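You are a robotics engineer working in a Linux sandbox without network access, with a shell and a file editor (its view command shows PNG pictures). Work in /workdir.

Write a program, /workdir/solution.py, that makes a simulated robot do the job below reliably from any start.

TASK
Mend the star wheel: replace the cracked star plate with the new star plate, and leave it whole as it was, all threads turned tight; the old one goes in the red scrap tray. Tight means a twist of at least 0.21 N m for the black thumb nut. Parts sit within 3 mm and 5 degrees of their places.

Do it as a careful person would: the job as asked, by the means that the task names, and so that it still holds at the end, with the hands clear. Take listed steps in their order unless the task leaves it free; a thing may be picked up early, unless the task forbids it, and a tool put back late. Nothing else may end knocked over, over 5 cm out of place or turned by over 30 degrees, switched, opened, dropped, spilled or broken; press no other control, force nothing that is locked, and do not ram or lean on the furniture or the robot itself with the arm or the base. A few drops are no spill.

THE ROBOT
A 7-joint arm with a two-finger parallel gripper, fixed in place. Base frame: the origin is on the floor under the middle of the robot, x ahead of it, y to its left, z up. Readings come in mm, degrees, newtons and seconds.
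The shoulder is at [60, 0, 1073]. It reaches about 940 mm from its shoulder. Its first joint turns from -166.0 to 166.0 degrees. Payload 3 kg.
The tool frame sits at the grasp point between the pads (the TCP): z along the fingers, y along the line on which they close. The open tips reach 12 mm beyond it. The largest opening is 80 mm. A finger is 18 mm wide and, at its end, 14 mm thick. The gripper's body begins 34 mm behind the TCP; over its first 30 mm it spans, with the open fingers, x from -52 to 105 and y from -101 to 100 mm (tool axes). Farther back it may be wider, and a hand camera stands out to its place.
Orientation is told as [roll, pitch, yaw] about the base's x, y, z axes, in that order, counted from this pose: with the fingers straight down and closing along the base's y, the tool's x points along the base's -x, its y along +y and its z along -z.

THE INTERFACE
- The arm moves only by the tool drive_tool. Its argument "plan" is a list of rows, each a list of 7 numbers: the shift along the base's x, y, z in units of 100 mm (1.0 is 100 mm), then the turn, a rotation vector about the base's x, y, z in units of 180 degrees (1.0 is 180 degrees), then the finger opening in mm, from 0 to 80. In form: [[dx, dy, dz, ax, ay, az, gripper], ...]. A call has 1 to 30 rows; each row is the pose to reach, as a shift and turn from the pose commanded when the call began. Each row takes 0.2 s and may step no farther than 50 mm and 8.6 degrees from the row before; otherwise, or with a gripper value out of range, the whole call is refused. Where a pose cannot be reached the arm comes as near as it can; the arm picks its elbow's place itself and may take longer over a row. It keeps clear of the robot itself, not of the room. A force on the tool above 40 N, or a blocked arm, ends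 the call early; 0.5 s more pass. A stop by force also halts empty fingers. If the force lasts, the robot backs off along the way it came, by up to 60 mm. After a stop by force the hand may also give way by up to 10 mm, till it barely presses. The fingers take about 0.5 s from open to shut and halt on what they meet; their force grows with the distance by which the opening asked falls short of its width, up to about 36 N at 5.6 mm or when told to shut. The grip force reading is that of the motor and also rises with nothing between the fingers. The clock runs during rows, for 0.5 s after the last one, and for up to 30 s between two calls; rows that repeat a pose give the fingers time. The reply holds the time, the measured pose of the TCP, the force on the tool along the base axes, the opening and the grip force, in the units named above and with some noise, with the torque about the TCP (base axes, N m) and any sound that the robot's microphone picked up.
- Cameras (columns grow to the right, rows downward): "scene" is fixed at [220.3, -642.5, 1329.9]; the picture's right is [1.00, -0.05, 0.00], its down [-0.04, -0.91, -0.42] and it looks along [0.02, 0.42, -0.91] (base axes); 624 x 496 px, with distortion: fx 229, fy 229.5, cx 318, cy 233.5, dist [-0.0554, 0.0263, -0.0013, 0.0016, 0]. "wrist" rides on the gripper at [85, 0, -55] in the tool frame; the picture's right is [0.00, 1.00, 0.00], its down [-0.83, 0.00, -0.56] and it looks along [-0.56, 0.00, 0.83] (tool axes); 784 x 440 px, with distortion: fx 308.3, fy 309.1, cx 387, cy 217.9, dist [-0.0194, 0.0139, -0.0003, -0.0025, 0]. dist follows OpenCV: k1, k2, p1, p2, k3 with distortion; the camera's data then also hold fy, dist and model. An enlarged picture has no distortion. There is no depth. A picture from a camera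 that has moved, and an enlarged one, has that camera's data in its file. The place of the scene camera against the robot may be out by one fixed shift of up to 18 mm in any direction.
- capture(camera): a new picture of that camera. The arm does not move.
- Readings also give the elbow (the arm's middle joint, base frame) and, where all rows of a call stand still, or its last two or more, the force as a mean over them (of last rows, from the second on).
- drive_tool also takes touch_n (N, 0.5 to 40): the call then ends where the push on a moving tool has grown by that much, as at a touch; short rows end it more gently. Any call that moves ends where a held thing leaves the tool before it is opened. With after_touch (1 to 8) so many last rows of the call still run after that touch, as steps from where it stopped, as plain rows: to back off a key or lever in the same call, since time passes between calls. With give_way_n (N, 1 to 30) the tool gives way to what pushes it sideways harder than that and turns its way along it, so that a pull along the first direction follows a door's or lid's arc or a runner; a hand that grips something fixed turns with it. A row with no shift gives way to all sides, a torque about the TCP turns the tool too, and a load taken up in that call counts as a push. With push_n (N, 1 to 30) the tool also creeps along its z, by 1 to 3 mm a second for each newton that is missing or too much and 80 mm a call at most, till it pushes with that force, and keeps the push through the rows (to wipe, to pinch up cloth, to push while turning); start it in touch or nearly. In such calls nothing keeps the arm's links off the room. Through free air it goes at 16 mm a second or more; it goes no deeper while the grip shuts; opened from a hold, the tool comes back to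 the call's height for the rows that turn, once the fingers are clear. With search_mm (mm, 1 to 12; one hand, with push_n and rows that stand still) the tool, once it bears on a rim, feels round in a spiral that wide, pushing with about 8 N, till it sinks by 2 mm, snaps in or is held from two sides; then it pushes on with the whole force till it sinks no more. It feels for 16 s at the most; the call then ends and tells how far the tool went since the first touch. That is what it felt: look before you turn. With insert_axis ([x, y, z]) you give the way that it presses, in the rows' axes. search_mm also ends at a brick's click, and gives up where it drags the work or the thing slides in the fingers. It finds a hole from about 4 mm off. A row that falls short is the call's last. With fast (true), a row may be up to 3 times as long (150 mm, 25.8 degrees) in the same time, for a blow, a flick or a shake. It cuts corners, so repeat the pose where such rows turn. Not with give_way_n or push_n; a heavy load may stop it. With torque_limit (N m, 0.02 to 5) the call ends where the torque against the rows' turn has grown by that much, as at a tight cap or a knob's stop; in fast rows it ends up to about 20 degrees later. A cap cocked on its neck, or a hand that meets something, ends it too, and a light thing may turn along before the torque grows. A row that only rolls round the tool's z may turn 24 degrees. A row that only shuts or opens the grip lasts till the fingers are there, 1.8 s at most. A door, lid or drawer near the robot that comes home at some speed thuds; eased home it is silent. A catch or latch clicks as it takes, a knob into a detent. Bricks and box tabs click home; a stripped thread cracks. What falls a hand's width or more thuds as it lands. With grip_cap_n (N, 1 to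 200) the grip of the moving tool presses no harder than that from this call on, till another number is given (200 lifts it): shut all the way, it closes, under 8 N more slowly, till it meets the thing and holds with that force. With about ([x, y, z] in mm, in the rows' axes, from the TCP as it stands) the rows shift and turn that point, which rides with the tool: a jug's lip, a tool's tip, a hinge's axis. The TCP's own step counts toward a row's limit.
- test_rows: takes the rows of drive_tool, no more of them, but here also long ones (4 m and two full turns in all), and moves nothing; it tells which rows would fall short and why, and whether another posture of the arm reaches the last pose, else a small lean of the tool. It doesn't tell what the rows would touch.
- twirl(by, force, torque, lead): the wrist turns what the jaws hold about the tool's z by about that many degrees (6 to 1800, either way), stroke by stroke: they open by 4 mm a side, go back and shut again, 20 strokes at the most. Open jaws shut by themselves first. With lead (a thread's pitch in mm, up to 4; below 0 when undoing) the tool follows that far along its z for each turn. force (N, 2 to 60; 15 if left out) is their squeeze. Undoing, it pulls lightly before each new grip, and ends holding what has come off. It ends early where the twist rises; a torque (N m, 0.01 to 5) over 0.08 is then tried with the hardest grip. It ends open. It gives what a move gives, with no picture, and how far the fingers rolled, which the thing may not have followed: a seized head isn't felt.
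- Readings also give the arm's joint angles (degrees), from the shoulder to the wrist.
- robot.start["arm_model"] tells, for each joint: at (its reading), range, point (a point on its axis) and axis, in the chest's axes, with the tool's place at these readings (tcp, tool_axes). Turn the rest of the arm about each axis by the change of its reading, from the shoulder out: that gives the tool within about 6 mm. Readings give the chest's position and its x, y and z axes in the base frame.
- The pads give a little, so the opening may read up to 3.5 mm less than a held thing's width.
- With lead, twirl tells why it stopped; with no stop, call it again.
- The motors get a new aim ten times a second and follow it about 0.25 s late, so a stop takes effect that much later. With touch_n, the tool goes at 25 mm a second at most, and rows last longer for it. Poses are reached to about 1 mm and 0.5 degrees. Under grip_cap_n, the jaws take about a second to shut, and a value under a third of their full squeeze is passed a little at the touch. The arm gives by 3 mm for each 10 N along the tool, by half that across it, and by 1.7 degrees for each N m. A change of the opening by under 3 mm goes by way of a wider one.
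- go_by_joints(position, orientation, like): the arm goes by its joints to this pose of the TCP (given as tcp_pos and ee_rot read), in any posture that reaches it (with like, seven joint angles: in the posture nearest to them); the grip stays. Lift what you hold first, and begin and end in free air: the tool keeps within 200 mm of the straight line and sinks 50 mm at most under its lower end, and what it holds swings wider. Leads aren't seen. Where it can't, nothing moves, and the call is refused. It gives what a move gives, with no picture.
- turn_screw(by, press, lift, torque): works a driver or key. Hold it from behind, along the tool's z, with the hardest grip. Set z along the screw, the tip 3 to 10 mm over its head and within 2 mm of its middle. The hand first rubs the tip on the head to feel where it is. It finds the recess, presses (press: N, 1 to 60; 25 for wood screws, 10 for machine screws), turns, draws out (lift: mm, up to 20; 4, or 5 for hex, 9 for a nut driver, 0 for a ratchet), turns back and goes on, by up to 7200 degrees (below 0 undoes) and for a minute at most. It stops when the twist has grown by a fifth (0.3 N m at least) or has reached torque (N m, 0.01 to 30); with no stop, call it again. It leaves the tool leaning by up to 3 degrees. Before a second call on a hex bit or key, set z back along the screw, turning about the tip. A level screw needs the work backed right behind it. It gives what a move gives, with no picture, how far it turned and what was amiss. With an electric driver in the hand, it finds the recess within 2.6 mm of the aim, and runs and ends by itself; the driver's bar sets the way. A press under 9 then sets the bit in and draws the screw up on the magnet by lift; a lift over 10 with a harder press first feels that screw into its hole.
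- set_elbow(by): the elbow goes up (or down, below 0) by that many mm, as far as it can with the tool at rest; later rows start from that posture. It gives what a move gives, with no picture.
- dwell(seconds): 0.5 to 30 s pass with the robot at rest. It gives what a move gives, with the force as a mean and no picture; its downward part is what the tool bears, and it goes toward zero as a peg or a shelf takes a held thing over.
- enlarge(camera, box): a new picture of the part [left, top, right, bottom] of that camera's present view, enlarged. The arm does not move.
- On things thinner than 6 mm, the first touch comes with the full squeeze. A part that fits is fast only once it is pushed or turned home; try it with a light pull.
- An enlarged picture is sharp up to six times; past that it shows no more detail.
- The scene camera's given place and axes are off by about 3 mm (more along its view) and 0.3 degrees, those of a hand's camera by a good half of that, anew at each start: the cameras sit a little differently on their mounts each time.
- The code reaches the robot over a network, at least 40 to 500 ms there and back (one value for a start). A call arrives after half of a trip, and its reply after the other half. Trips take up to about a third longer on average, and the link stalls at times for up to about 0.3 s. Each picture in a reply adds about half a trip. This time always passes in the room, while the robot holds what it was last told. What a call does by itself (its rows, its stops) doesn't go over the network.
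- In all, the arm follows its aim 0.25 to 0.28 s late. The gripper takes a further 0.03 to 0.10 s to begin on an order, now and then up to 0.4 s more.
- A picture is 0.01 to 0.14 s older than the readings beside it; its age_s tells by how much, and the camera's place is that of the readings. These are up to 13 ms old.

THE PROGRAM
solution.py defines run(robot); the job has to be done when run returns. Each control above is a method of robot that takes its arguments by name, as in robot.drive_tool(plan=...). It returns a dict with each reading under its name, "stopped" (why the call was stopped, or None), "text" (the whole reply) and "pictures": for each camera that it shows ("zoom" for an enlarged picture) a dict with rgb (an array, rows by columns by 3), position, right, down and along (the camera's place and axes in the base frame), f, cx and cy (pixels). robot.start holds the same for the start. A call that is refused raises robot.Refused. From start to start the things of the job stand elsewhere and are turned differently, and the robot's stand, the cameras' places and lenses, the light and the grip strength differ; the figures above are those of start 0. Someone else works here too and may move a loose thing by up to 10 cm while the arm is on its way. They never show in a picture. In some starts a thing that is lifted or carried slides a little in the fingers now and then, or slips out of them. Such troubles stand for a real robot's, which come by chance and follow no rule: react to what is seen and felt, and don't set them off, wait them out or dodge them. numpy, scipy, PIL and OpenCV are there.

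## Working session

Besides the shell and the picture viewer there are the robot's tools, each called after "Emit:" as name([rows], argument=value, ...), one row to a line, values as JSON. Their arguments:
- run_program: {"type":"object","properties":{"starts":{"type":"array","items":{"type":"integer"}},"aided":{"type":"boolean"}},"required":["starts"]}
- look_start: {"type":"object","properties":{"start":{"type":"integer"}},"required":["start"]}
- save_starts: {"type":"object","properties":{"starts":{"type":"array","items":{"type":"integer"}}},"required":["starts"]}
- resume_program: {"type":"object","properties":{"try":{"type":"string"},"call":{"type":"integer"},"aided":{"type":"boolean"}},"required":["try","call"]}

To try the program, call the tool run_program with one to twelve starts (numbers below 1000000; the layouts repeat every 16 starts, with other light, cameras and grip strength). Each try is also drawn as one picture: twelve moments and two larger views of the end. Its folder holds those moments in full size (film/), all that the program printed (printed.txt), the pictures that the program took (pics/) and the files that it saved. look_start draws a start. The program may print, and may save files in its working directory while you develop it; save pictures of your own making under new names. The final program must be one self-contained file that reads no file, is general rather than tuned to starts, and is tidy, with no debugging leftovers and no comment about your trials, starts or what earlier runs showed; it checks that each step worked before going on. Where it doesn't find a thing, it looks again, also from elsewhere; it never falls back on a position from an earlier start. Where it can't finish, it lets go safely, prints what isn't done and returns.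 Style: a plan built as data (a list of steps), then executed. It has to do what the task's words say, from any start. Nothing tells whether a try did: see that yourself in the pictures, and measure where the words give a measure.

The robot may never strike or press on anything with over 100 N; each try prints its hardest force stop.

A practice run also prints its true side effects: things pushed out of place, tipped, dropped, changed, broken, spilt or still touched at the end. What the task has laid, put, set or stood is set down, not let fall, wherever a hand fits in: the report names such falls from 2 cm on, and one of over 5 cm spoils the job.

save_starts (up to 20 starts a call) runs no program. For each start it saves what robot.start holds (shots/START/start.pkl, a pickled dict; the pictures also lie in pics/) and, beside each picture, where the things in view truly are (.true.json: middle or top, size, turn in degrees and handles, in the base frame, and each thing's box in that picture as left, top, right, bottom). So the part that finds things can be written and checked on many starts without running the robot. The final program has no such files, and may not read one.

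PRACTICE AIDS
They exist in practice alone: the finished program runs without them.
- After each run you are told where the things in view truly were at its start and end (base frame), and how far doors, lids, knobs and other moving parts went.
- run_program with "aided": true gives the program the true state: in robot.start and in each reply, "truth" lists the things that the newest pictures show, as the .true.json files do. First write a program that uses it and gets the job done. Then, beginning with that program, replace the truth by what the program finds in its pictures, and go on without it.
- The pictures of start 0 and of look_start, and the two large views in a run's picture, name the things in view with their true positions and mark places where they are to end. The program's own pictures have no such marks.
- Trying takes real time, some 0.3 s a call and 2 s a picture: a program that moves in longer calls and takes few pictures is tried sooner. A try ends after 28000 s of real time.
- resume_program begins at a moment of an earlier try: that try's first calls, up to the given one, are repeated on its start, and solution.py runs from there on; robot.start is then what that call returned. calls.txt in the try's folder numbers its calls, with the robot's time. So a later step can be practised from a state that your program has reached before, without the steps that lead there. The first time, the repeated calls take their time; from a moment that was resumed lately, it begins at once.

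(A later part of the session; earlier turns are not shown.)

```bash
cd /workdir; sed -n 295,525p src/c_job.py
```

```text
        elif pose is None:
            pose = next(iter(self.examine(part, middle(part.kind.shape, guess), close=True)), None)
            part.astray = pose is None or pose.tilt > 20
        part.pose = pose or part.pose
        return pose is not None

    def guesses(self, part):
        """Poses that the part may have, from looks round its last place and over the whole bench."""
        places = self.places(part.pose)
        if not part.kind.is_plate:
            for place in places:
                yield from self.examine(part, place, close=False)
            return
        flat, leaning = (0,), (0, 15, 30, 45)
        looks = [(places[0], 200, leaning)] if part.pose else []
        looks += [(place, 330, flat) for place in places] + [(place, 170, leaning) for place in places]
        for place, reach, tilts in looks:
            planes = [Pose(place + z * UP, Rot.from_rotvec(tilt * heading(way), degrees=True))
                      for tilt in tilts for way in np.linspace(0, 360, tilt // 3 + 1, endpoint=False)
                      for z in range(10 - 2 * tilt, 125 + 2 * tilt, 20)]
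            yield from self.plates_in(self.look(place, OVERVIEW), part, planes, reach)

    def search(self, part):
        """Look where the part should be, and failing that all over the bench. Tells whether it is found."""
        return bool(part.pose) and self.spot(part, part.pose) or any(self.spot(part, g) for g in self.guesses(part))

    def find(self, part):
        if not self.search(part):
            raise Trouble("it is nowhere to be seen")

    def check(self, part, place, tolerance):
        """See that the part has stayed in that place."""
        if (not self.spot(part, part.pose) or part.pose.tilt > 3
                or np.linalg.norm(part.pose.p - place.p) > tolerance):
            raise Trouble("it is not where it was put")

    def choose_berth(self, part, seen):
        """A bare spot of the bench for the part, close to the wheel and on the robot's side of it, if there is one."""
        grid, free = seen
        for other in self.parts.values():
            if other is not part and other.berth is not None:
                free = np.minimum(free, apart(grid, other.berth) - other.kind.room)
        out = apart(grid, self.arm.shoulder)
        from_wheel = apart(grid, self.wheel.p)
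        cost = from_wheel + 20 * np.maximum(0, part.kind.room + 8 - free)
        usable = (out > 330) & (out < 760) & (from_wheel > 150) & (self.wheel.inv().apply(grid)[..., 0] < -60)
        cost[~usable | (free < part.kind.room - 10)] = np.inf
        return grid[np.unravel_index(cost.argmin(), cost.shape)] if np.isfinite(cost.min()) else None

    def plan_berth(self, part):
        """Look over the bench for a spot to keep for the part; the white plate has first choice."""
        white = self.parts["white plate"]
        for u, v in ((0, 0), (-70, 330), (-70, -330)):
            view = self.look(self.wheel.apply([-110, v, BENCH]), OVERVIEW)
            seen = bare_bench(view, self.wheel.apply([u, v, BENCH]))
            if white.berth is None:
                white.berth = self.choose_berth(white, seen)
            part.berth = self.choose_berth(part, seen)
            if part.berth is not None:
                return
        raise Trouble("the bench has no room for it")

    # ------------------------------------------------------------ handling things

    def is_on_studs(self, part):
        off = self.wheel.inv().apply(part.pose.p) - part.seat.p
        return apart(off, 0) < 8 and off[2] > -5

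    def obstacles(self, part):
        """Points on all the things but that part."""
        others = [other.pose.apply(other.kind.shape.skin)
                  for other in self.parts.values() if other is not part and other.pose]
        return np.vstack([*others, self.tray.apply(TRAY_RIM), self.wheel.apply(FIXTURE)])

    def clearance(self, hand, part, opening=None):
        """How far the open hand in that pose stays from the things round the part."""
        x, y, z = hand.inv().apply(self.obstacles(part)).T
        out, taper = abs(y) - (opening or part.kind.opening) / 2, np.clip(z / 40, 0, 1)
        gaps = [np.max([abs(x) - 9 - 4 * taper, -out, out - 14 - 15 * taper, 4 * (-12 - z)], 0).min()]
        for front, back, side, under in HAND_BLOCKS:
            corners = hand.apply(list(product((front, back), (-side, side), (under,))))
            gaps.append(np.max([front - x, x - back, abs(y) - side, under - z], 0).min())
            gaps.append(corners[:, 2].min() - self.height(BENCH))
        return min(gaps)

    def awkwardness(self, hand, part, opening=None):
        """Low for a pose of the hand that is clear of things, in easy reach, and faces away from the robot."""
        out = apart(hand.p, self.arm.shoulder)
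        missed = sum(apart(hand.p, m.p) < 5 and abs(wrap(hand.yaw - m.yaw)) < 15 for m in self.missed)
        return (abs(wrap(hand.yaw - self.wheel.yaw)) + 30 * max(0, 8 - self.clearance(hand, part, opening))
                + 10 * max(0, out - 770, 320 - out) + 150 * missed)

    def best_grip(self, part):
        """A plate's teeth in line with the studs are a last resort: held by one, it can't go down the studs."""
        options = [(part.pose * grip, 0) for grip in part.kind.grips]
        if part.kind.is_plate:
            options += [(part.pose * level((0, 0, 0), 60) * grip, 200) for grip in part.kind.grips]
        return min(options, key=lambda option: self.awkwardness(option[0], part) + option[1])[0]

    def hand_for(self, place, turn):
        """The hand's pose that brings the held part to that place, turned by any multiple of turn."""
        hands = [place * level((0, 0, 0), yaw) * self.in_hand.inv() for yaw in range(0, 360, turn)]
        return min(hands, key=lambda hand: self.awkwardness(hand, self.held))

    def close_in(self, hand):
        """Feel the last of the way to that pose, round a part."""
        self.arm.settle(hand.backed(18))
        self.arm.feel(hand, 2.5)
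        if not self.arm.is_at(hand, 3.5, 4):
            raise Trouble("the fingers did not get round it")

    def reach_over(self, part):
        """Find the part and bring the open fingers round it."""
        kind = part.kind
        self.find(part)
        if not kind.is_plate:
            self.rescue(part)
            axis = self.wheel.apply(part.seat.p) if self.is_on_studs(part) else part.pose.p
            part.pose = level(at_height(axis, part.pose.p[2]), self.wheel.yaw)
        hand = self.best_grip(part)
        self.missed.append(hand)
        self.arm.opening = float(kind.opening)
        self.travel(hand.backed(40))
        seen = self.confirm(self.view(), part, part.pose)
        if seen is None or apart(seen.p, part.pose.p) > 6:
            raise Trouble("it is no longer there")
        self.close_in(hand)

    def take_hold(self, part, width):
        arm = self.arm
        if abs(arm.width - width) > 3.5:
            raise Trouble(f"the fingers shut to {arm.width:.1f} mm")
        arm.least_width = width - 6
        self.held, self.in_hand, self.missed = part, arm.pose.inv() * part.pose, []
        if not part.kind.is_plate and not part.astray:
            self.in_hand = Pose(self.in_hand.p * [1, 0, 1])

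    def unscrew(self, nut):
        for _ in range(5):
            self.arm.twirl(-1800, force=30, torque=1.0)
            if self.arm.opening == 0:
                nut.pose = self.arm.pose.raised(1.5)
                return
        raise Trouble("it does not come off")

    def way_out(self, part):
        """The shift that frees a part: up and over the tips of the studs, or out from under the plates."""
        kind, top = part.kind, part.pose.p[2]
        out = at_height(part.pose.p - self.wheel.p, 0)
        gap = np.linalg.norm(out) - kind.shape.radius
        if gap < 45:
            return (12 + max(0, self.height(STUD_TIPS) + kind.height - top)) * UP
        return 12 * UP + (top < self.height(FLANGE)) * max(0, StarPlate.radius + 8 - gap) * unit(out)

    def pick(self, part):
        """Take the part, feel it free of the wheel, and lift it."""
        arm, kind = self.arm, part.kind
        self.reach_over(part)
        if kind is NUT and self.is_on_studs(part):
            self.unscrew(part)
        else:
            arm.grip(0, give_way_n=3.0)
        self.take_hold(part, kind.width)
        if not arm.feel(Pose(self.way_out(part)) * arm.pose, 4, touch=10):
            raise Trouble("it catches on something")
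        arm.rise(self.height(TRAVEL))
        self.regard()

    def regard(self):
        """See how the held part sits in the fingers; it may have slid. Tells whether the picture shows it."""
        view, kind = self.arm.view(hand=Pose()), self.held.kind
        slack, leans = ([3, 2, 3, 2, 8, 3], range(-12, 41, 4)) if kind.is_plate else ([2, 0.5, 2, 0, 0, 0], [0])

        def fitted(slide, lean):
            return fit([view], kind.shape, Pose(slide * UP, about_y(lean)) * self.in_hand, slack, (5, 3, 2, 2))[:2]

        pose, share = fitted(0, 0)
        if share < 0.7:
            pose, share = max((fitted(*shift) for shift in product(range(-10, 7, 2), leans)), key=lambda f: f[1])
        if share > kind.share - 0.1:
            self.in_hand = pose
        return self.in_hand is pose

    def line_up(self, place, turn, height):
        """Hold the part that high over the place, by a fresh look at it. Gives the hand's pose at the place."""
        self.arm.settle(self.hand_for(place, turn).raised(height + 5))
        if not self.regard():
            raise Trouble("it sits oddly in the fingers")
        hand = self.hand_for(place, turn)
        self.arm.settle(hand.raised(height))
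        return hand

    def carry(self, place, turn):
        """Bring the held part high over the place."""
        hand = self.hand_for(place, turn)
        self.travel(hand.raised(self.height(TRAVEL) - hand.p[2]))
        self.regard()

    def touch_down(self, hand, leeway=3):
        """Lower the held part till it rests, which should be with the hand in that pose."""
        arm = self.arm
        for _ in range(3):
            if arm.pose.p[2] > hand.p[2] + 6 and not arm.feel(hand.raised(5), 3, touch=6):
                continue
            if arm.feel(hand.raised(-2 - leeway), 0.8, touch=3):
                raise Trouble("nothing bears it where it should rest")
            if arm.pose.p[2] < hand.p[2] + 2:
                return
        if arm.pose.p[2] > hand.p[2] + leeway:
            raise Trouble(f"it rests {arm.pose.p[2] - hand.p[2]:.1f} mm too high")

    def let_go(self, opening):
        arm = self.arm
        if self.held:
            self.held.pose, self.held = arm.pose * self.in_hand, None
        arm.grip(opening)
        arm.feel(arm.pose.backed(25), 5, touch=10)
        arm.rise(self.height(TRAVEL))

    def set_down(self, place):
        """Lower the held part from high over the place, and leave it there."""
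        part = self.held
        self.travel(self.hand_for(place, 30).raised(40))
        self.regard()
        hand = self.hand_for(place, 30)
        self.arm.settle(hand.raised(15))
        self.touch_down(hand, leeway=9)
        self.let_go(part.kind.opening)
        part.pose = level(at_height(part.pose.p, place.p[2]), part.pose.yaw)
        self.check(part, place, 12)
```

```bash
cd /workdir; cat src/b_arm.py src/z_dev.py tmp/tuck3.py
```

```text
# ---------------------------------------------------------------- the arm

class Trouble(Exception):
    """Something went amiss that another try may mend."""


class Arm:
    """Moves the hand. The hand's pose has its origin at the TCP; unturned, the fingers point down."""

    def __init__(self, robot):
        self.robot = robot
        self.note(robot.start)
        self.home = self.pose
        self.opening = min(80.0, self.width)
        self.mount = self.pose.inv() * View.given_pose(robot.start["pictures"]["wrist"])
        self.shoulder = robot.start["chest position"] + np.array(robot.start["arm_model"]["point"][1])
        self.least_width = 0.0    # under which the fingers have lost what they held

    @property
    def holding(self):
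        return self.width > self.least_width > 0

    def note(self, reply):
        self.pose = Pose(reply["tcp_pos"], Rot.from_euler("xyz", reply["ee_rot"], degrees=True))
        self.width = reply["gripper_width"]
        self.joints = reply["joint angles"]
        self.torque = np.array(reply["wrist_torque"])
        self.stopped = reply["stopped"] or ""

    def follow(self, poses, **options):
        """Go through the poses, one a row. Tells whether the hand got through, neither stopped nor falling short."""
        for first in range(0, len(poses), 20):
            stretch, turn_back = poses[max(0, first - 1):first + 20], self.pose.R.inv()
            rows = [[*(pose.p - self.pose.p) / 100, *(pose.R * turn_back).as_rotvec() / np.pi, self.opening]
                    for pose in stretch]
            self.note(self.robot.drive_tool(plan=np.array(rows).tolist(), **options))
            if self.width < self.least_width or "left the tool" in self.stopped:
                raise Trouble("it slipped out of the fingers")
            if self.stopped or not self.is_at(stretch[-1], 30, 8):
                return False
        return True

    def line(self, goal, pace, **options):
        """Go straight to goal, pace mm a row."""
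        way = np.r_[goal.p - self.pose.p, (goal.R * self.pose.R.inv()).as_rotvec(degrees=True)]
        rows = int(max(np.linalg.norm(way[:3]) / pace, np.linalg.norm(way[3:]) / 6)) + 1
        return self.follow([self.pose.nudged(way * k / rows) for k in range(1, rows + 1)], **options)

    def feel(self, goal, pace, touch=5.0):
        """Go straight to goal, yielding sideways. Tells whether the hand got there untouched."""
        return self.line(goal, pace, give_way_n=1.5, touch_n=touch)

    def is_at(self, goal, mm, degrees):
        turn = np.degrees((goal.R * self.pose.R.inv()).magnitude())
        return np.linalg.norm(self.pose.p - goal.p) < mm and turn < degrees

    def settle(self, goal):
        """Come to rest very close to goal, in free air."""
        for _ in range(4):
            if not self.line(goal, 8, give_way_n=5.0, touch_n=8.0):
                raise Trouble("the hand met something")
            if apart(self.pose.p, goal.p) < 0.4 and self.is_at(goal, 1.5, 0.5):
                return
        if not self.is_at(goal, 2.5, 2):
            raise Trouble("the hand did not get to its place")

    def swing(self, goal):
        """Go to goal on an arc round the shoulder, turning the way that leaves the wrist more room."""
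        ends = [(bearing(h.p - self.shoulder), apart(h.p, self.shoulder), h.p[2], h.yaw,
                 *(about_z(-h.yaw) * h.R).as_rotvec(degrees=True)) for h in (self.pose, goal)]
        start, way = np.array(ends[0]), np.subtract(ends[1], ends[0])
        way[0] = wrap(way[0])
        way[3] = min(wrap(way[3]) + np.array([0, -360, 360]),
                     key=lambda turn: max(abs(self.joints[6] + way[0] - turn + 45), 145) + abs(turn) / 100)
        length = np.linalg.norm([np.radians(way[0]) * max(ends[0][1], ends[1][1]), way[1], way[2]])
        rows = int(max(length / 35, (abs(way[3]) + np.linalg.norm(way[4:])) / 7)) + 1
        poses = []
        for k in range(1, rows + 1):
            angle, radius, z, yaw, *lean = start + way * k / rows
            poses.append(Pose(at_height(self.shoulder + radius * heading(angle), z),
                              about_z(yaw) * Rot.from_rotvec(lean, degrees=True)))
        return self.follow(poses)

    def rise(self, height):
        if self.pose.p[2] < height - 4:
            self.line(self.pose.raised(height - self.pose.p[2]), 20)

    def unwind(self, height):
        """If the upper arm or the forearm has rolled far, take up a plain posture at that height."""
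        if abs(self.joints[2]) > 25 or abs(self.joints[4]) > 60:
            self.rise(height)
            out = float(bearing(self.pose.p - self.shoulder))
            place = at_height(self.shoulder + 520 * heading(out), height).tolist()
            with suppress(self.robot.Refused):
                self.note(self.robot.go_by_joints(position=place, orientation=[0, 0, out],
                                                  like=[out, 0, 0, 120, 0, 60, 0]))

    def travel(self, goal, height):
        """Go up to at least that height, higher with a leaning hand, across, and down to goal."""
        height += 2.5 * max(0.0, self.pose.tilt - 3, goal.tilt - 3)
        self.rise(height)
        above = goal.raised(max(0.0, height - goal.p[2]))
        if not any(self.swing(above) and self.is_at(above, 6, 4) for _ in range(2)):
            raise Trouble("the hand did not get to its place")
        if goal.p[2] < height - 1 and not self.line(goal, 20):
            raise Trouble("the hand met something")

    def grip(self, opening, **options):
        self.opening, self.least_width = min(80.0, float(opening)), 0.0
        self.follow([self.pose] * 3, **options)

    def twirl(self, by, force, torque):
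        self.least_width = 0.0
        self.note(self.robot.twirl(by=by, force=force, torque=torque, lead=float(np.sign(by)) * PITCH))
        self.opening = 0.0 if "still held" in self.stopped else min(80.0, self.width)

    def fingers(self):
        """The corners of the pads and of the shanks, in the hand's frame."""
        pad = [(x, y, z) for x in (-10, 10) for y in (-1, 15.5) for z in (-13, 9)]
        shank = [(x, y, 3) for x in (-10.5, 10.5) for y in (8, 17)] + [(x, y, 40) for x in (-13, 13) for y in (4, 29)]
        return [(np.array(piece) + [0, self.width / 2, 0]) * [1, side, 1] for piece in (pad, shank) for side in (-1, 1)]

    def view(self, hand=None, hidden=()):
        """A picture from the wrist, in the base frame, or in that frame in which the hand has the given pose."""
        if hand is None:
            self.note(self.robot.dwell(seconds=0.5))    # the hand creeps on a little after a move
            hand = self.pose
        picture = self.robot.capture(camera="wrist")["pictures"]["wrist"]
        return View(picture, hand, self.mount, [hand.apply(corners) for corners in [*self.fingers(), *hidden]])


# ======================= development only
import time as _time, traceback as _tb
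np.set_printoptions(suppress=True, linewidth=200)
_S = dict(t=0, truth=[], n=0, job=None, last=None)
def _w(p):
    j = _S['job']
    if j is None or j.wheel is None: return f"{p.p.round(1)} yaw {p.yaw:.1f}"
    q = j.wheel.inv() * p
    return f"{q.p.round(1)} r{q.R.as_rotvec(degrees=True).round(1)}"
def _h(p): return f"{p.p.round(1)} r{p.R.as_rotvec(degrees=True).round(1)}"
_print = print
def _file(*a):
    with open('log.txt', 'a') as f: _print(*a, file=f)
def print(*a): _file('PRINT', *a); _print(*a)
def _log(*a): _file(f"  [{_S['n']} {_S['t']:.0f}s]", *a)
def _truth(key=''):
    j = _S['job']; out = []
    if j.wheel is None: return ''
    for t in _S['truth']:
        if key in t['name'] and 'centre' in t:
            c = np.array(t['centre']) + [0, 0, t['size'][2] / 2]
            out.append(f"{t['name'].split()[-1] if 'plate' not in t['name'] else t['name'].split()[0]}{j.wheel.inv().apply(c).round(0).astype(int).tolist()}" + (f"tilt{t['tilt']}" if t['tilt'] else ''))
    return ' '.join(out)
class _R:
    def __init__(s, r): s.r = r; s.start = r.start; s.Refused = r.Refused
    def __getattr__(s, k):
        f = getattr(s.r, k)
        def g(**kw):
            try: r = f(**kw)
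            except s.Refused as e: _log('REFUSED', k, str(e)[:300]); raise
            _S['n'] += 1; _S['t'] = r.get('t', _S['t'])
            if 'truth' in r and k in ('capture',): _S['truth'] = r['truth']
            snd = [l for l in r['text'].split('\n') if l.startswith(('sound', 'heard', 'short', 'row', 'note'))]
            if k == 'twirl' or r.get('stopped') or snd:
                P = Pose(r['tcp_pos'], Rot.from_euler('xyz', r['ee_rot'], degrees=True))
                _log(k, 'at', _w(P), 'F', r['wrist_force'], 'T', r['wrist_torque'], 'w', r['gripper_width'], r.get('fingers rolled', ''), (r['stopped'] or '').replace('the force on the tool changed by as much as was asked','TOUCH').split('; the commanded')[0][:120], snd or '')
            return r
        return g
def _wrap(cls, name, after):
    f = getattr(cls, name)
    def g(self, *a, **k):
        r = f(self, *a, **k); after(self, r, *a); return r
    g.__name__ = name; setattr(cls, name, g)
def _name(j, p): return next(n for n, q in j.parts.items() if q is p)
_rec = recognise
def recognise(view, kind, guess):
    r = _rec(view, kind, guess); _S['last'] = r; return r
_fit = fit
def fit(views, shape, *a, **k):
    r = _fit(views, shape, *a, **k); _S.setdefault('fits', []).append(r[1]); return r
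_conf = Job.confirm
def _confirm(j, v, p, g):
    r = _conf(v, p, g)
    _log('confirm', _name(j, p), 'OK' if r else 'NO', f"{_S['last'][0]:.2f}", _w(_S['last'][1]), 'off', (_S['last'][1].p - g.p).round(1), '| true', _truth(_name(j, p).split()[0]))
    return r
Job.confirm = _confirm
_tray = tray_in
def tray_in(v, c):
    r = _tray(v, c); _log('tray', r[0] and _w(r[0]), f"in view {r[1]:.2f}", '| true', _truth('tray')); return r
_wrap(Job, 'plates_in', lambda j, r, v, p, *a: _log('candidates', _name(j, p), [_w(x) for x in r]))
_ex = Job.examine
def _examine(j, p, at, close):
    _S['fits'] = []; r = _ex(j, p, at, close); sh = p.kind.shape
    _log('examine', _name(j, p), 'close' if close else 'far', j.wheel.inv().apply(at).round(), f"top share {max(_S['fits']):.2f}",
         [(j.wheel.inv().apply(middle(sh, x)).round(1).tolist(), round(x.tilt), round(wrap(bearing(x.R.apply(-UP)) - j.wheel.yaw))) for x in r],
         '| true', [(j.wheel.inv().apply(t['centre']).round(1).tolist(), t['tilt']) for t in _S['truth'] if _name(j, p).split()[0] in t['name']])
    return r
Job.examine = _examine
_wrap(Job, 'open_spot', lambda j, r, p: _log('spot', j.wheel.inv().apply(r).round()))
_sz = Job.seize
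def _seize(j, p, hand, span, lift):
    _log('seize', _w(hand), 'tilt', round(hand.tilt), 'span', round(span), 'clear', round(j.clearance(hand, p, span + 14), 1)); _sz(j, p, hand, span, lift)
Job.seize = _seize
_uw = Arm.unwind
def _unwind(a, h):
    q = a.joints; _uw(a, h); _log('unwind', q, a.joints if a.joints is not q else 'not needed')
Arm.unwind = _unwind
_fo = Arm.follow
def _follow(a, poses, **k):
    r = _fo(a, poses, **k)
    if not r and not a.stopped: _log('FELL SHORT at', _w(a.pose), 'for', _w(poses[-1]), a.joints)
    return r
Arm.follow = _follow
_reg = Job.regard
def _regard(j):
    _S['fits'] = []; before = j.in_hand
    try: return _reg(j)
    finally: _log('regard', _h(j.in_hand), f"share {_S['fits'][0]:.2f}/{max(_S['fits']):.2f}", 'was', _h(before), 'w', j.arm.width)
Job.regard = _regard
_wrap(Job, 'choose_berth', lambda j, r, p, s: _log('berth', _name(j, p), r is not None and j.wheel.inv().apply(r).round()))
_wrap(Job, 'touch_down', lambda j, r, h, *a: _log('down: dz', round(j.arm.pose.p[2] - h.p[2], 1), 'part at', _w(j.arm.pose * j.in_hand)))
_wrap(Job, 'take_hold', lambda j, r, p, w: _log('hold', _name(j, p), 'w', j.arm.width, _h(j.in_hand), j.arm.joints if p.astray else ''))
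_line = Arm.line
def _line2(a, goal, pace, **k):
    r = _line(a, goal, pace, **k)
    if pace == 1 and not k: _log('twist', round(a.pose.yaw, 1), a.torque[2])
    return r
Arm.line = _line2
_do = Job.do
def _do2(j, step, *names):
    _S['job'] = j; t0 = _time.process_time(); _file('==', step.__name__, *names)
    r = _do(j, step, *names)
    if step.__name__ == 'survey' and r: _log('wheel', _h(j.wheel), 'mount', _h(j.arm.mount), 'share', round(_S['fits'][-1], 2))
    _log('done; cpu', round(_time.process_time() - t0, 1), _truth())
    return r
Job.do = _do2
_run = run
def run(robot):
    try: _run(_R(robot))
    except Exception: _tb.print_exc(); print(_tb.format_exc())


# dev: push a nut under the wheel's overhang with the shut fingers, in the course of a whole job
def tuck(j, name, u, v):
    a, p = j.arm, j.parts[name]
    j.find(p)
    goal = j.wheel.apply([float(u), float(v), BENCH + 17.5]); start = at_height(p.pose.p, goal[2])
    way = unit(goal - start); R = about_z(bearing(way)) * about_y(-30)
    a.opening = 8.0
    j.travel(Pose(start - 40 * way, R).raised(30)); a.settle(Pose(start - 40 * way, R))
    a.feel(Pose(goal - 26 * way, R), 3, touch=8)
    a.feel(Pose(goal - 60 * way, R), 5, touch=8)
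    a.rise(j.height(TRAVEL + 60)); a.opening = 44.0
    a.unwind(j.height(ALOFT))
def vary(j):
    rng = np.random.default_rng(int(abs(j.arm.mount.p[0] * 1e6)))
    u, v = str(round(rng.uniform(-97, -82))), str(round(rng.uniform(-22, 22)))
    k = int(rng.integers(4))
    _log('VARIANT', k, u, v)
    def before(step, *extra): i = j.plan.index(step); j.plan[i:i] = extra
    before((Job.lay_aside, 'nut 2'), (tuck, 'nut 1', str(round(rng.uniform(-112, -102))), v), (Job.lay_aside, 'nut 1'))
    if k == 0: before((Job.lay_aside, 'nut 2'), (tuck, 'nut 1', u, v), (Job.lay_aside, 'nut 1'))
    elif k == 1: before((Job.mount, 'nut 2'), (tuck, 'nut 2', u, '-18'))
    else: before((Job.mount, 'nut 1'), (tuck, 'nut 1', u, v))
PLAN = PLAN[:3] + [(vary,)] + PLAN[3:]
```

```bash
cd /workdir; cat runs/035_start3208/printed.txt | tail -30; grep -n -E "FELL|TOUCH|STOP|met|round" runs/035_start3208/log.txt | tail -60; wc runs/035_start3208/log.txt
```

```text
lay aside nut 1: the hand met something
lay aside nut 1: the fingers did not get round it
lay aside nut 1: the hand met something
lay aside nut 1: the fingers did not get round it
lay aside nut 1: the hand met something
lay aside nut 1: the fingers did not get round it
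Not done: lay aside nut 1; lay aside nut 2; lay aside nut 3; lay aside white plate; lay aside spacer 1; lay aside spacer 2; lay aside spacer 3; retrieve lost; scrap cracked plate; mount new plate; mount spacer 1; mount spacer 2; mount spacer 3; mount white plate; tuck nut 1 -87 -2; mount nut 1; mount nut 2; mount nut 3; tighten nut 1; tighten nut 2; tighten nut 3; stand clear
27:  [69 264s] drive_tool at [-149.1   -7.8  -79.4] r[-0.  -0.1 -0. ] F [0.4, -1.2, -0.4] T [0.02, -0.01, -0.03] w 26.9  stopped in row 8: TOUCH 
40:  [111 334s] FELL SHORT at [-160.8  -17.7    6.6] r[  3.7 -29.9  14.5] for [-123.5   -6.7  -62.4] r[  3.9 -29.8  14.6] [164.6, -25.2, -115.1, 168.8, 25.6, -32.9, -44.2]
41:PRINT lay aside nut 1: the hand met something
47:PRINT lay aside nut 1: the fingers did not get round it
53:  [167 425s] FELL SHORT at [-159.6  -17.6    5.1] r[  3.9 -29.8  14.3] for [-123.3   -6.7  -62.4] r[  3.9 -29.8  14.6] [164.8, -25.7, -115.5, 168.5, 25.6, -32.9, -44.4]
54:PRINT lay aside nut 1: the hand met something
60:PRINT lay aside nut 1: the fingers did not get round it
66:  [223 519s] FELL SHORT at [-162.   -19.     6.2] r[  3.8 -29.3  14.2] for [-123.4   -6.7  -62.2] r[  3.9 -29.8  14.6] [164.3, -24.5, -114.9, 169.0, 25.6, -32.0, -43.6]
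67:PRINT lay aside nut 1: the hand met something
73:PRINT lay aside nut 1: the fingers did not get round it
  77 1520 8404 runs/035_start3208/log.txt
```

```bash
cd /workdir; sed -n 25,77p runs/035_start3208/log.txt | cut -c1-260
```

```text
  [61 253s] regard [-0.8 -0.  -0.1] r[0. 0. 0.] share 0.68/0.69 was [-1.  0.  0.] r[0. 0. 0.] w 26.9
  [64 256s] regard [-0.9 -0.1 -0. ] r[0. 0. 0.] share 0.71/0.71 was [-0.8 -0.  -0.1] r[0. 0. 0.] w 26.9
  [69 264s] drive_tool at [-149.1   -7.8  -79.4] r[-0.  -0.1 -0. ] F [0.4, -1.2, -0.4] T [0.02, -0.01, -0.03] w 26.9  stopped in row 8: TOUCH 
  [69 264s] down: dz 0.6 part at [-150.    -7.8  -79.4] r[-0.  -0.1 -0. ]
  [75 272s] confirm nut 1 OK 0.99 [-149.6   -8.5  -80. ] r[ 0.  0. -0.] off [ 0.7 -0.2  0. ] | true nut[-149, -8, -79] nut[-19, 32, 17] nut[-19, -32, 17]
  [75 272s] done; cpu 0.5 new[15, 270, -67] spacer[37, 0, -9] spacer[-19, 32, -9] spacer[-19, -32, -9] white[0, 0, 1] nut[-149, -8, -79] nut[-19, 32, 17] nut[-19, -32, 17] cracked[0, 0, -49] tray[-6, -270, -67]
== tuck nut 1 -105 -2
  [78 275s] confirm nut 1 OK 0.97 [-149.8   -8.5  -80. ] r[ 0.  0. -0.] off [-0.2 -0.1  0. ] | true nut[-149, -8, -79] nut[-19, 32, 17] nut[-19, -32, 17]
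  [90 302s] unwind [11.2, -32.1, 53.2, 165.9, 80.8, 18.7, -61.8] [46.8, -6.8, 2.6, 118.3, 0.4, 68.5, -0.5]
  [90 302s] done; cpu 0.1 new[15, 270, -67] spacer[37, 0, -9] spacer[-19, 32, -9] spacer[-19, -32, -9] white[0, 0, 1] nut[-149, -8, -79] nut[-19, 32, 17] nut[-19, -32, 17] cracked[0, 0, -49] tray[-6, -270, -67]
== lay_aside nut 1
  [93 306s] confirm nut 1 NO 0.00 [-149.5   -8.7  -80. ] r[ 0.  0. -0.] off [0.4 0.1 0. ] | true nut[-105, -2, -79] nut[-19, 32, 17] nut[-19, -32, 17]
  [102 315s] examine nut 1 close [-150.   -8.  -88.] top share 0.97 [([-105.1, -1.9, -87.4], 0, -45)] | true [([-104.9, -1.9, -87.5], 0), ([-18.5, 31.9, 8.5], 0), ([-18.7, -31.7, 8.5], 0)]
  [108 327s] spot [-158. -580.  -96.]
  [108 327s] seize [-114.8   -4.4  -77.9] r[  3.9 -29.8  14.6] tilt 30 span 27 clear 2.8
  [111 334s] FELL SHORT at [-160.8  -17.7    6.6] r[  3.7 -29.9  14.5] for [-123.5   -6.7  -62.4] r[  3.9 -29.8  14.6] [164.6, -25.2, -115.1, 168.8, 25.6, -32.9, -44.2]
PRINT lay aside nut 1: the hand met something
  [116 345s] unwind [109.9, -16.6, -57.0, 173.2, 33.2, -16.9, -44.2] [46.0, -6.7, 2.2, 118.2, 0.1, 68.7, -0.1]
  [125 355s] examine nut 1 close [-105.   -2.  -87.] top share 0.98 [([-105.3, -1.8, -87.0], 0, -45)] | true [([-104.9, -1.9, -87.5], 0), ([-18.5, 31.9, 8.5], 0), ([-18.7, -31.7, 8.5], 0)]
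  [128 359s] confirm nut 1 OK 0.97 [-105.4   -2.   -79. ] r[  0.    0.  -45.1] off [ 0.  -0.2  0. ] | true nut[-105, -2, -79] nut[-19, 32, 17] nut[-19, -32, 17]
  [134 370s] spot [-158. -580.  -96.]
  [134 370s] seize [-115.     0.6  -77.5] r[ -4.  -29.8 -14.8] tilt 30 span 27 clear 3.3
PRINT lay aside nut 1: the fingers did not get round it
  [146 393s] unwind [-25.7, -14.9, 80.5, 165.4, -8.3, -9.8, 36.6] [48.7, -6.9, 2.3, 118.4, 0.1, 68.3, -0.2]
  [155 403s] examine nut 1 close [-105.   -2.  -87.] top share 0.96 [([-105.1, -1.8, -87.5], 0, -45)] | true [([-104.9, -1.9, -87.5], 0), ([-18.5, 31.9, 8.5], 0), ([-18.7, -31.7, 8.5], 0)]
  [158 407s] confirm nut 1 OK 0.98 [-105.    -1.8  -79.5] r[  0.    0.  -45.1] off [0.1 0.1 0. ] | true nut[-105, -2, -79] nut[-19, 32, 17] nut[-19, -32, 17]
  [164 418s] spot [-158. -580.  -96.]
  [164 418s] seize [-114.6   -4.4  -78. ] r[  3.9 -29.8  14.6] tilt 30 span 27 clear 2.7
  [167 425s] FELL SHORT at [-159.6  -17.6    5.1] r[  3.9 -29.8  14.3] for [-123.3   -6.7  -62.4] r[  3.9 -29.8  14.6] [164.8, -25.7, -115.5, 168.5, 25.6, -32.9, -44.4]
PRINT lay aside nut 1: the hand met something
  [172 435s] unwind [108.7, -16.8, -55.3, 173.2, 34.2, -16.4, -44.4] [45.3, -6.8, 2.6, 118.4, 0.5, 68.3, -0.3]
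  [181 445s] examine nut 1 close [-105.   -2.  -88.] top share 0.91 [([-104.9, -2.1, -88.1], 0, -45)] | true [([-104.9, -1.9, -87.5], 0), ([-18.5, 31.9, 8.5], 0), ([-18.7, -31.7, 8.5], 0)]
  [184 449s] confirm nut 1 OK 0.97 [-104.7   -2.2  -80.1] r[  0.    0.  -45.1] off [0.2 0.1 0. ] | true nut[-105, -2, -79] nut[-19, 32, 17] nut[-19, -32, 17]
  [190 460s] spot [-158. -580.  -96.]
  [190 460s] seize [-114.3    0.4  -78.6] r[ -4.  -29.8 -14.8] tilt 30 span 27 clear 2.1
PRINT lay aside nut 1: the fingers did not get round it
  [202 485s] unwind [-21.1, -12.7, 86.4, 165.8, 28.6, -10.5, 8.6] [49.3, -6.6, 2.2, 118.1, 0.1, 68.8, -0.2]
  [211 495s] examine nut 1 close [-105.   -2.  -88.] top share 0.94 [([-105.1, -1.9, -87.3], 0, -45)] | true [([-104.9, -1.9, -87.5], 0), ([-18.5, 31.9, 8.5], 0), ([-18.7, -31.7, 8.5], 0)]
  [214 500s] confirm nut 1 OK 0.98 [-105.    -1.8  -79.3] r[  0.    0.  -45.1] off [-0.   0.1  0. ] | true nut[-105, -2, -79] nut[-19, 32, 17] nut[-19, -32, 17]
  [220 512s] spot [-158. -580.  -96.]
  [220 512s] seize [-114.7   -4.4  -77.8] r[  3.9 -29.8  14.6] tilt 30 span 27 clear 3.0
  [223 519s] FELL SHORT at [-162.   -19.     6.2] r[  3.8 -29.3  14.2] for [-123.4   -6.7  -62.2] r[  3.9 -29.8  14.6] [164.3, -24.5, -114.9, 169.0, 25.6, -32.0, -43.6]
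PRINT lay aside nut 1: the hand met something
  [228 530s] unwind [109.2, -16.8, -55.4, 173.2, 36.1, -16.9, -45.9] [45.3, -6.8, 2.5, 118.4, 0.4, 68.3, -0.4]
  [237 540s] examine nut 1 close [-105.   -2.  -87.] top share 0.95 [([-105.2, -2.0, -87.0], 0, -45)] | true [([-104.9, -1.9, -87.5], 0), ([-18.5, 31.9, 8.5], 0), ([-18.7, -31.7, 8.5], 0)]
  [240 545s] confirm nut 1 OK 0.99 [-105.1   -2.1  -79. ] r[  0.    0.  -45.1] off [0.1 0.1 0. ] | true nut[-105, -2, -79] nut[-19, 32, 17] nut[-19, -32, 17]
  [246 556s] spot [-158. -580.  -96.]
  [246 556s] seize [-114.8    0.5  -77.5] r[ -4.  -29.8 -14.8] tilt 30 span 27 clear 3.2
PRINT lay aside nut 1: the fingers did not get round it
  [250 566s] done; cpu 11.0 new[15, 270, -67] spacer[-19, 32, -9] white[0, 0, 1] nut[-105, -2, -79] nut[-19, 32, 17] nut[-19, -32, 17] cracked[0, 0, -49]
== put_down
  [253 572s] done; cpu 0.0 new[15, 270, -67] spacer[-19, 32, -9] white[0, 0, 1] nut[-105, -2, -79] nut[-19, 32, 17] nut[-19, -32, 17] cracked[0, 0, -49]
PRINT Not done: lay aside nut 1; lay aside nut 2; lay aside nut 3; lay aside white plate; lay aside spacer 1; lay aside spacer 2; lay aside spacer 3; retrieve lost; scrap cracked plate; mount new plate; mount spacer 1; mount spacer 2; mount spacer 3; mount whi
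```

```bash
cd /workdir; for s in 3215 3200 3211 3209 3202 3213; do echo "#### $s"; grep -E "FELL|PRINT|STOP|force|REFUS|seize|VARIANT" runs/035_start$s/log.txt | cut -c1-240; done
```

```text
#### 3215
  [37 51s] VARIANT 0 -86 13
  [106 312s] seize [-112.    13.4  -78. ] r[ -4.  -29.8 -14.8] tilt 30 span 27 clear 2.8
PRINT lay aside nut 1: it slipped out of the fingers
  [173 416s] seize [ -73.5 -143.8  -79. ] r[  2.  -14.9  14.8] tilt 15 span 27 clear 1.7
PRINT lay aside nut 1: the hand met something
  [199 457s] seize [ -69.2 -139.3  -80.1] r[ 0.   0.  74.9] tilt 0 span 27 clear 1.8
  [305 635s] seize [-95.3  15.4 -78.2] r[ -4.  -29.8 -14.8] tilt 30 span 27 clear -9.2
PRINT lay aside nut 1: the hand can't get at it
PRINT nut 1 is out of reach for now
  [529 1264s] seize [-89.4  13.7 -78.8] r[ -2.  -14.9 -15. ] tilt 15 span 27 clear 2.5
PRINT retrieve lost: the fingers did not get round it
  [553 1309s] seize [-89.4  13.9 -77.6] r[-42.8   5.7 159.7] tilt 30 span 27 clear 4.0
PRINT nut 1 is tight: 0.37 N m
PRINT nut 2 is tight: 0.35 N m
PRINT nut 3 is tight: 0.36 N m
PRINT The wheel is mended.
#### 3200
  [37 56s] VARIANT 0 -83 10
  [104 316s] seize [-113.9   12.8  -77.5] r[ -3.9 -29.8 -14.6] tilt 30 span 27 clear 3.2
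  [215 516s] seize [-92.7  12.3 -77.3] r[ -3.9 -29.8 -14.6] tilt 30 span 27 clear -11.9
PRINT lay aside nut 1: the hand can't get at it
PRINT nut 1 is out of reach for now
  [457 1184s] seize [-87.3  10.7 -77.6] r[ -2.  -14.9 -14.9] tilt 15 span 27 clear 0.3
PRINT retrieve lost: it catches on something
PRINT scrap cracked plate: it catches on something
  [531 1312s] drive_tool at [-65.1   0.1 -18.2] r[0.1 9.4 0.1] F [-1.4, 0.2, 2.4] T [-0.03, -0.04, 0.04] w 34.1  stopped in row 3: the force on the tool passed its limit at 44 N (the readings are from after the stop) 
  [532 1314s] drive_tool at [-66.1  -2.  -18.8] r[0.5 9.6 0.5] F [-2.9, -0.6, 1.6] T [0.01, -0.22, -0.04] w 4.9  stopped in row 3: the force on the tool passed its limit at 44 N (the readings are from after the stop) 
PRINT scrap cracked plate: it slipped out of the fingers
PRINT nut 1 is tight: 0.45 N m
PRINT nut 2 is tight: 0.33 N m
PRINT nut 3 is tight: 0.47 N m
PRINT The wheel is mended.
#### 3211
  [37 57s] VARIANT 1 -85 -15
  [636 1644s] seize [-95.1 -20.5 -77.7] r[  4.  -29.8  14.8] tilt 30 span 27 clear -9.5
PRINT mount nut 2: the hand can't get at it
PRINT nut 2 is out of reach; the wheel is opened again
  [720 1939s] seize [-89.2 -19.4 -78.7] r[  2.  -14.9  15.1] tilt 15 span 27 clear 2.7
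PRINT lay aside nut 2: it catches on something
PRINT nut 1 is tight: 0.36 N m
PRINT nut 2 is tight: 0.37 N m
PRINT nut 3 is tight: 0.39 N m
PRINT The wheel is mended.
#### 3209
  [37 49s] VARIANT 3 -89 4
  [104 313s] seize [-112.6    7.2  -77.8] r[ -3.9 -29.8 -14.6] tilt 30 span 27 clear 3.0
  [616 1329s] seize [-98.3   6.8 -77.4] r[ -3.9 -29.8 -14.6] tilt 30 span 27 clear -8.7
PRINT mount nut 1: the hand can't get at it
PRINT nut 1 is out of reach; the wheel is opened again
PRINT lay aside nut 1: the hand met something
  [670 1400s] seize [-98.3   6.9 -77.4] r[ -3.9 -29.8 -14.6] tilt 30 span 27 clear 3.4
PRINT nut 1 is tight: 0.41 N m
PRINT nut 2 is tight: 0.36 N m
PRINT nut 3 is tight: 0.33 N m
PRINT The wheel is mended.
#### 3202
  [37 50s] VARIANT 2 -95 -6
  [106 312s] seize [-115.1   -8.3  -78.8] r[  3.9 -29.8  14.5] tilt 30 span 27 clear 2.0
PRINT mount white plate: it is no longer there
  [622 1330s] seize [-104.1   -8.5  -77.6] r[  3.9 -29.8  14.5] tilt 30 span 27 clear -4.9
PRINT mount nut 1: the hand can't get at it
PRINT nut 1 is out of reach; the wheel is opened again
PRINT mount nut 3: it slipped out of the fingers
PRINT nut 1 is tight: 0.50 N m
PRINT nut 2 is tight: 0.36 N m
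PRINT nut 3 is tight: 0.37 N m
PRINT The wheel is mended.
#### 3213
  [37 44s] VARIANT 2 -94 21
  [123 316s] seize [-108.2   22.1  -77.7] r[ -4.  -29.8 -14.8] tilt 30 span 27 clear 2.9
PRINT mount white plate: it slipped out of the fingers
  [614 1243s] FELL SHORT at [-183.   -26.5   53. ] r[  7.3 -29.4  27.3] for [-184.8  -26.5  -48.5] r[  7.2 -29.4  27. ] [108.6, -13.7, -80.9, 173.6, -33.9, -14.7, -13.1]
PRINT tuck nut 1 -94 21: the hand met something
  [668 1325s] seize [-103.2   23.5  -78.7] r[ -4.  -29.8 -14.8] tilt 30 span 27 clear -0.5
PRINT nut 1 is tight: 0.35 N m
PRINT nut 2 is tight: 0.34 N m
PRINT nut 3 is tight: 0.33 N m
PRINT The wheel is mended.
```

```bash
cd /workdir; grep -n "== retrieve_lost" runs/035_start3200/log.txt; awk '/== retrieve_lost/{f=1} /== mount new plate/{f=0} f' runs/035_start3200/log.txt | cut -c1-300
```

```text
147:== retrieve_lost
== retrieve_lost
  [430 1136s] examine nut 1 far [  0.   0. -96.] top share 0.92 [([187.7, 26.4, -73.3], 47, 170), ([-82.8, 9.8, -87.1], 0, 45), ([89.1, -175.5, -63.2], 47, 177)] | true [([-82.4, 9.7, -88.3], 0), ([-123.4, -85.0, -88.3], 0), ([-188.4, -65.3, -88.3], 0)]
  [433 1150s] confirm nut 1 NO 0.00 [190.8  23.8 -67.8] r[ 68.1  -5.9 156.6] off [-3.   0.8  0. ] | true nut[-82, 10, -80] nut[-123, -85, -80] nut[-188, -65, -80]
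  [442 1159s] examine nut 1 close [188.  26. -73.] top share 0.67 [] | true [([-82.4, 9.7, -88.3], 0), ([-123.4, -85.0, -88.3], 0), ([-188.4, -65.3, -88.3], 0)]
  [451 1171s] examine nut 1 close [-83.  10. -87.] top share 0.86 [([-83.4, 9.7, -86.1], 0, 45)] | true [([-82.4, 9.7, -88.3], 0), ([-123.4, -85.0, -88.3], 0), ([-188.4, -65.3, -88.3], 0)]
  [457 1184s] spot [-163.  489.  -96.]
  [457 1184s] seize [-87.3  10.7 -77.6] r[ -2.  -14.9 -14.9] tilt 15 span 27 clear 0.3
  [463 1199s] hold nut 1 w 26.9 [ 3.5  0.9 -1.6] r[ 7.8 13.6 59.5] [-45.9, 39.9, -5.5, 118.7, 7.7, 6.7, 2.8]
  [464 1202s] drive_tool at [-99.2  13.3 -32.2] r[ -2.  -14.6 -14.9] F [-0.6, 0.6, 1.7] T [0.01, 0.0, 0.01] w 26.9  stopped in row 14: TOUCH 
PRINT retrieve lost: it catches on something
  [466 1209s] unwind [-40.2, 18.9, -11.8, 125.3, 3.8, 21.8, 5.7] not needed
  [472 1226s] drive_tool at [-152.5   -8.6  -71.9] r[-0.5 -0.   0. ] F [-0.5, 0.9, 0.5] T [0.02, 0.0, -0.01] w 26.6  stopped in row 11: TOUCH 
  [475 1232s] unwind [-43.3, 15.3, -12.0, 125.4, 4.2, 39.4, -13.1] not needed
  [484 1241s] examine nut 1 close [-151.   -8.  -81.] top share 0.93 [([-164.6, -11.5, -87.8], 0, 45)] | true [([-164.4, -11.5, -88.3], 0), ([-123.4, -85.0, -88.3], 0), ([-188.4, -65.3, -88.3], 0)]
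  [488 1248s] confirm nut 1 OK 0.82 [-164.9  -11.3  -79.8] r[0. 0. 0.] off [-0.1  0.4  0. ] | true nut[-164, -12, -80] nut[-123, -85, -80] nut[-188, -65, -80]
  [491 1254s] hold nut 1 w 27.1 [-0.1  0.   1.8] r[0. 0. 0.] 
  [494 1258s] regard [-0.7  0.2  1.8] r[0. 0. 0.] share 0.78/0.78 was [-0.1  0.   1.8] r[0. 0. 0.] w 27.1
  [496 1260s] regard [-0.7  0.2  1.7] r[0. 0. 0.] share 0.69/0.69 was [-0.7  0.2  1.8] r[0. 0. 0.] w 27.1
  [499 1264s] regard [-0.7  0.1  1.8] r[0. 0. 0.] share 0.70/0.70 was [-0.7  0.2  1.7] r[0. 0. 0.] w 27.1
  [505 1274s] drive_tool at [-149.4   -8.8  -81.4] r[ 0.   0.1 -0.3] F [0.3, 0.0, 0.4] T [-0.03, -0.02, 0.01] w 27.1  stopped in row 9: TOUCH 
  [505 1274s] down: dz 0.4 part at [-150.1   -8.6  -79.6] r[ 0.   0.1 -0.3]
  [511 1282s] confirm nut 1 OK 0.94 [-149.5   -8.9  -80. ] r[ 0.   0.  -0.3] off [ 0.2 -0.6  0. ] | true nut[-149, -9, -80] nut[-123, -85, -80] nut[-188, -65, -80]
  [511 1282s] done; cpu 13.8 new[15, 270, -68] spacer[-213, 20, -56] spacer[-159, -147, -56] spacer[-224, -128, -56] white[-154, 148, -86] nut[-149, -9, -80] nut[-123, -85, -80] nut[-188, -65, -80] cracked[0, 1, -42]tilt10 tray[-4, -270, -68]
== scrap cracked plate
  [514 1286s] tray [  -4.1 -271.5  -68. ] r[ 0.  0. 89.] in view 1.00 | true tray[-4, -270, -68]
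  [517 1292s] confirm cracked plate NO 0.47 [ -0.7   0.2 -42.7] r[0.4 6.7 0.3] off [-0.3  0.6  7.3] | true cracked[0, 1, -42]tilt10
  [517 1292s] candidates cracked plate ['[  1.    0.2 -41.8] r[0.5 9.5 0.1]']
  [517 1292s] confirm cracked plate OK 0.93 [  1.    0.2 -41.8] r[0.5 9.5 0.1] off [0. 0. 0.] | true cracked[0, 1, -42]tilt10
  [522 1299s] confirm cracked plate OK 0.83 [  0.9   0.  -41.6] r[0.5 9.5 0. ] off [-0.1 -0.   0.2] | true cracked[0, 1, -42]tilt10
  [528 1308s] hold cracked plate w 34.0 [67.7  0.2 -3.4] r[0.3 0.  0.1] 
  [529 1310s] drive_tool at [-65.1  -0.1 -26.8] r[0.1 9.7 0. ] F [-0.4, -0.9, 0.3] T [-0.07, -0.04, 0.02] w 34.0  stopped in row 3: TOUCH 
PRINT scrap cracked plate: it catches on something
  [530 1311s] drive_tool at [-64.9   0.1 -26.5] r[0.1 9.7 0. ] F [-1.0, 0.3, 0.3] T [-0.06, -0.07, -0.03] w 34.0  stopped in row 3: TOUCH 
  [530 1311s] unwind [-40.8, 42.6, -14.0, 95.6, 10.5, 52.9, -14.1] not needed
  [531 1312s] drive_tool at [-65.1   0.1 -18.2] r[0.1 9.4 0.1] F [-1.4, 0.2, 2.4] T [-0.03, -0.04, 0.04] w 34.1  stopped in row 3: the force on the tool passed its limit at 44 N (the readings are from after the stop) 
  [532 1314s] drive_tool at [-66.1  -2.  -18.8] r[0.5 9.6 0.5] F [-2.9, -0.6, 1.6] T [0.01, -0.22, -0.04] w 4.9  stopped in row 3: the force on the tool passed its limit at 44 N (the readings are from after the stop) 
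PRINT scrap cracked plate: it slipped out of the fingers
  [535 1319s] unwind [-40.4, 34.0, -15.2, 94.4, 8.9, 62.6, -14.1] not needed
  [539 1324s] tray [  -4.1 -271.5  -68. ] r[ 0.  0. 89.] in view 1.00 | true tray[-4, -270, -68]
  [542 1329s] confirm cracked plate NO 0.33 [ -0.3  -0.3 -37.7] r[-2.4  8.2  0.9] off [ 0.4  0.9 -4.3] | true cracked[0, 0, -50]
  [542 1329s] candidates cracked plate ['[ -0.4   0.6 -50. ] r[0.1 0.1 0.2]']
  [542 1329s] confirm cracked plate OK 0.91 [ -0.4   0.6 -50. ] r[0.1 0.1 0.2] off [ 0. -0. -0.] | true cracked[0, 0, -50]
  [546 1334s] confirm cracked plate OK 0.82 [ -0.8   0.1 -49.5] r[ 0.1 -0.2  0.2] off [-0.6 -0.1  0.5] | true cracked[0, 0, -50]
  [550 1341s] hold cracked plate w 34.0 [66.9  0.3 -3.2] r[ 0.  -0.3  0.1] 
  [554 1349s] regard [68.1  0.2 -6.5] r[-0.1  2.5 -0.2] share 0.89/0.89 was [66.9  0.3 -3.2] r[ 0.  -0.3  0.1] w 34.2
  [556 1352s] regard [68.2  0.2 -6.7] r[-0.1  2.6 -0.2] share 0.91/0.91 was [68.1  0.2 -6.5] r[-0.1  2.5 -0.2] w 34.2
  [558 1354s] tray [  -2.  -269.4  -68. ] r[ 0.  0. 89.] in view 0.78 | true tray[-4, -270, -68]
  [561 1357s] regard [68.1  0.2 -6.9] r[-0.1  2.8 -0.3] share 0.93/0.93 was [68.2  0.2 -6.7] r[-0.1  2.6 -0.2] w 34.2
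  [564 1364s] drive_tool at [ -72.9 -272.3  -78.1] r[ 0.  -2.8  0.2] F [-0.5, -0.3, -0.2] T [0.11, 0.04, 0.03] w 34.2  stopped in row 8: TOUCH 
  [564 1364s] down: dz 0.3 part at [  -4.5 -271.8  -81.6] r[-0.1 -0.  -0. ]
  [570 1372s] confirm cracked plate OK 0.98 [  -4.1 -271.8  -82.6] r[-0.1 -0.2  0.2] off [ 0.3 -0.3 -0.6] | true cracked[-4, -272, -82]
  [570 1372s] done; cpu 1.3 new[15, 270, -68] white[-154, 148, -86] nut[-149, -9, -80] nut[-123, -85, -80] nut[-188, -65, -80] cracked[-4, -272, -82] tray[-4, -270, -68]
```

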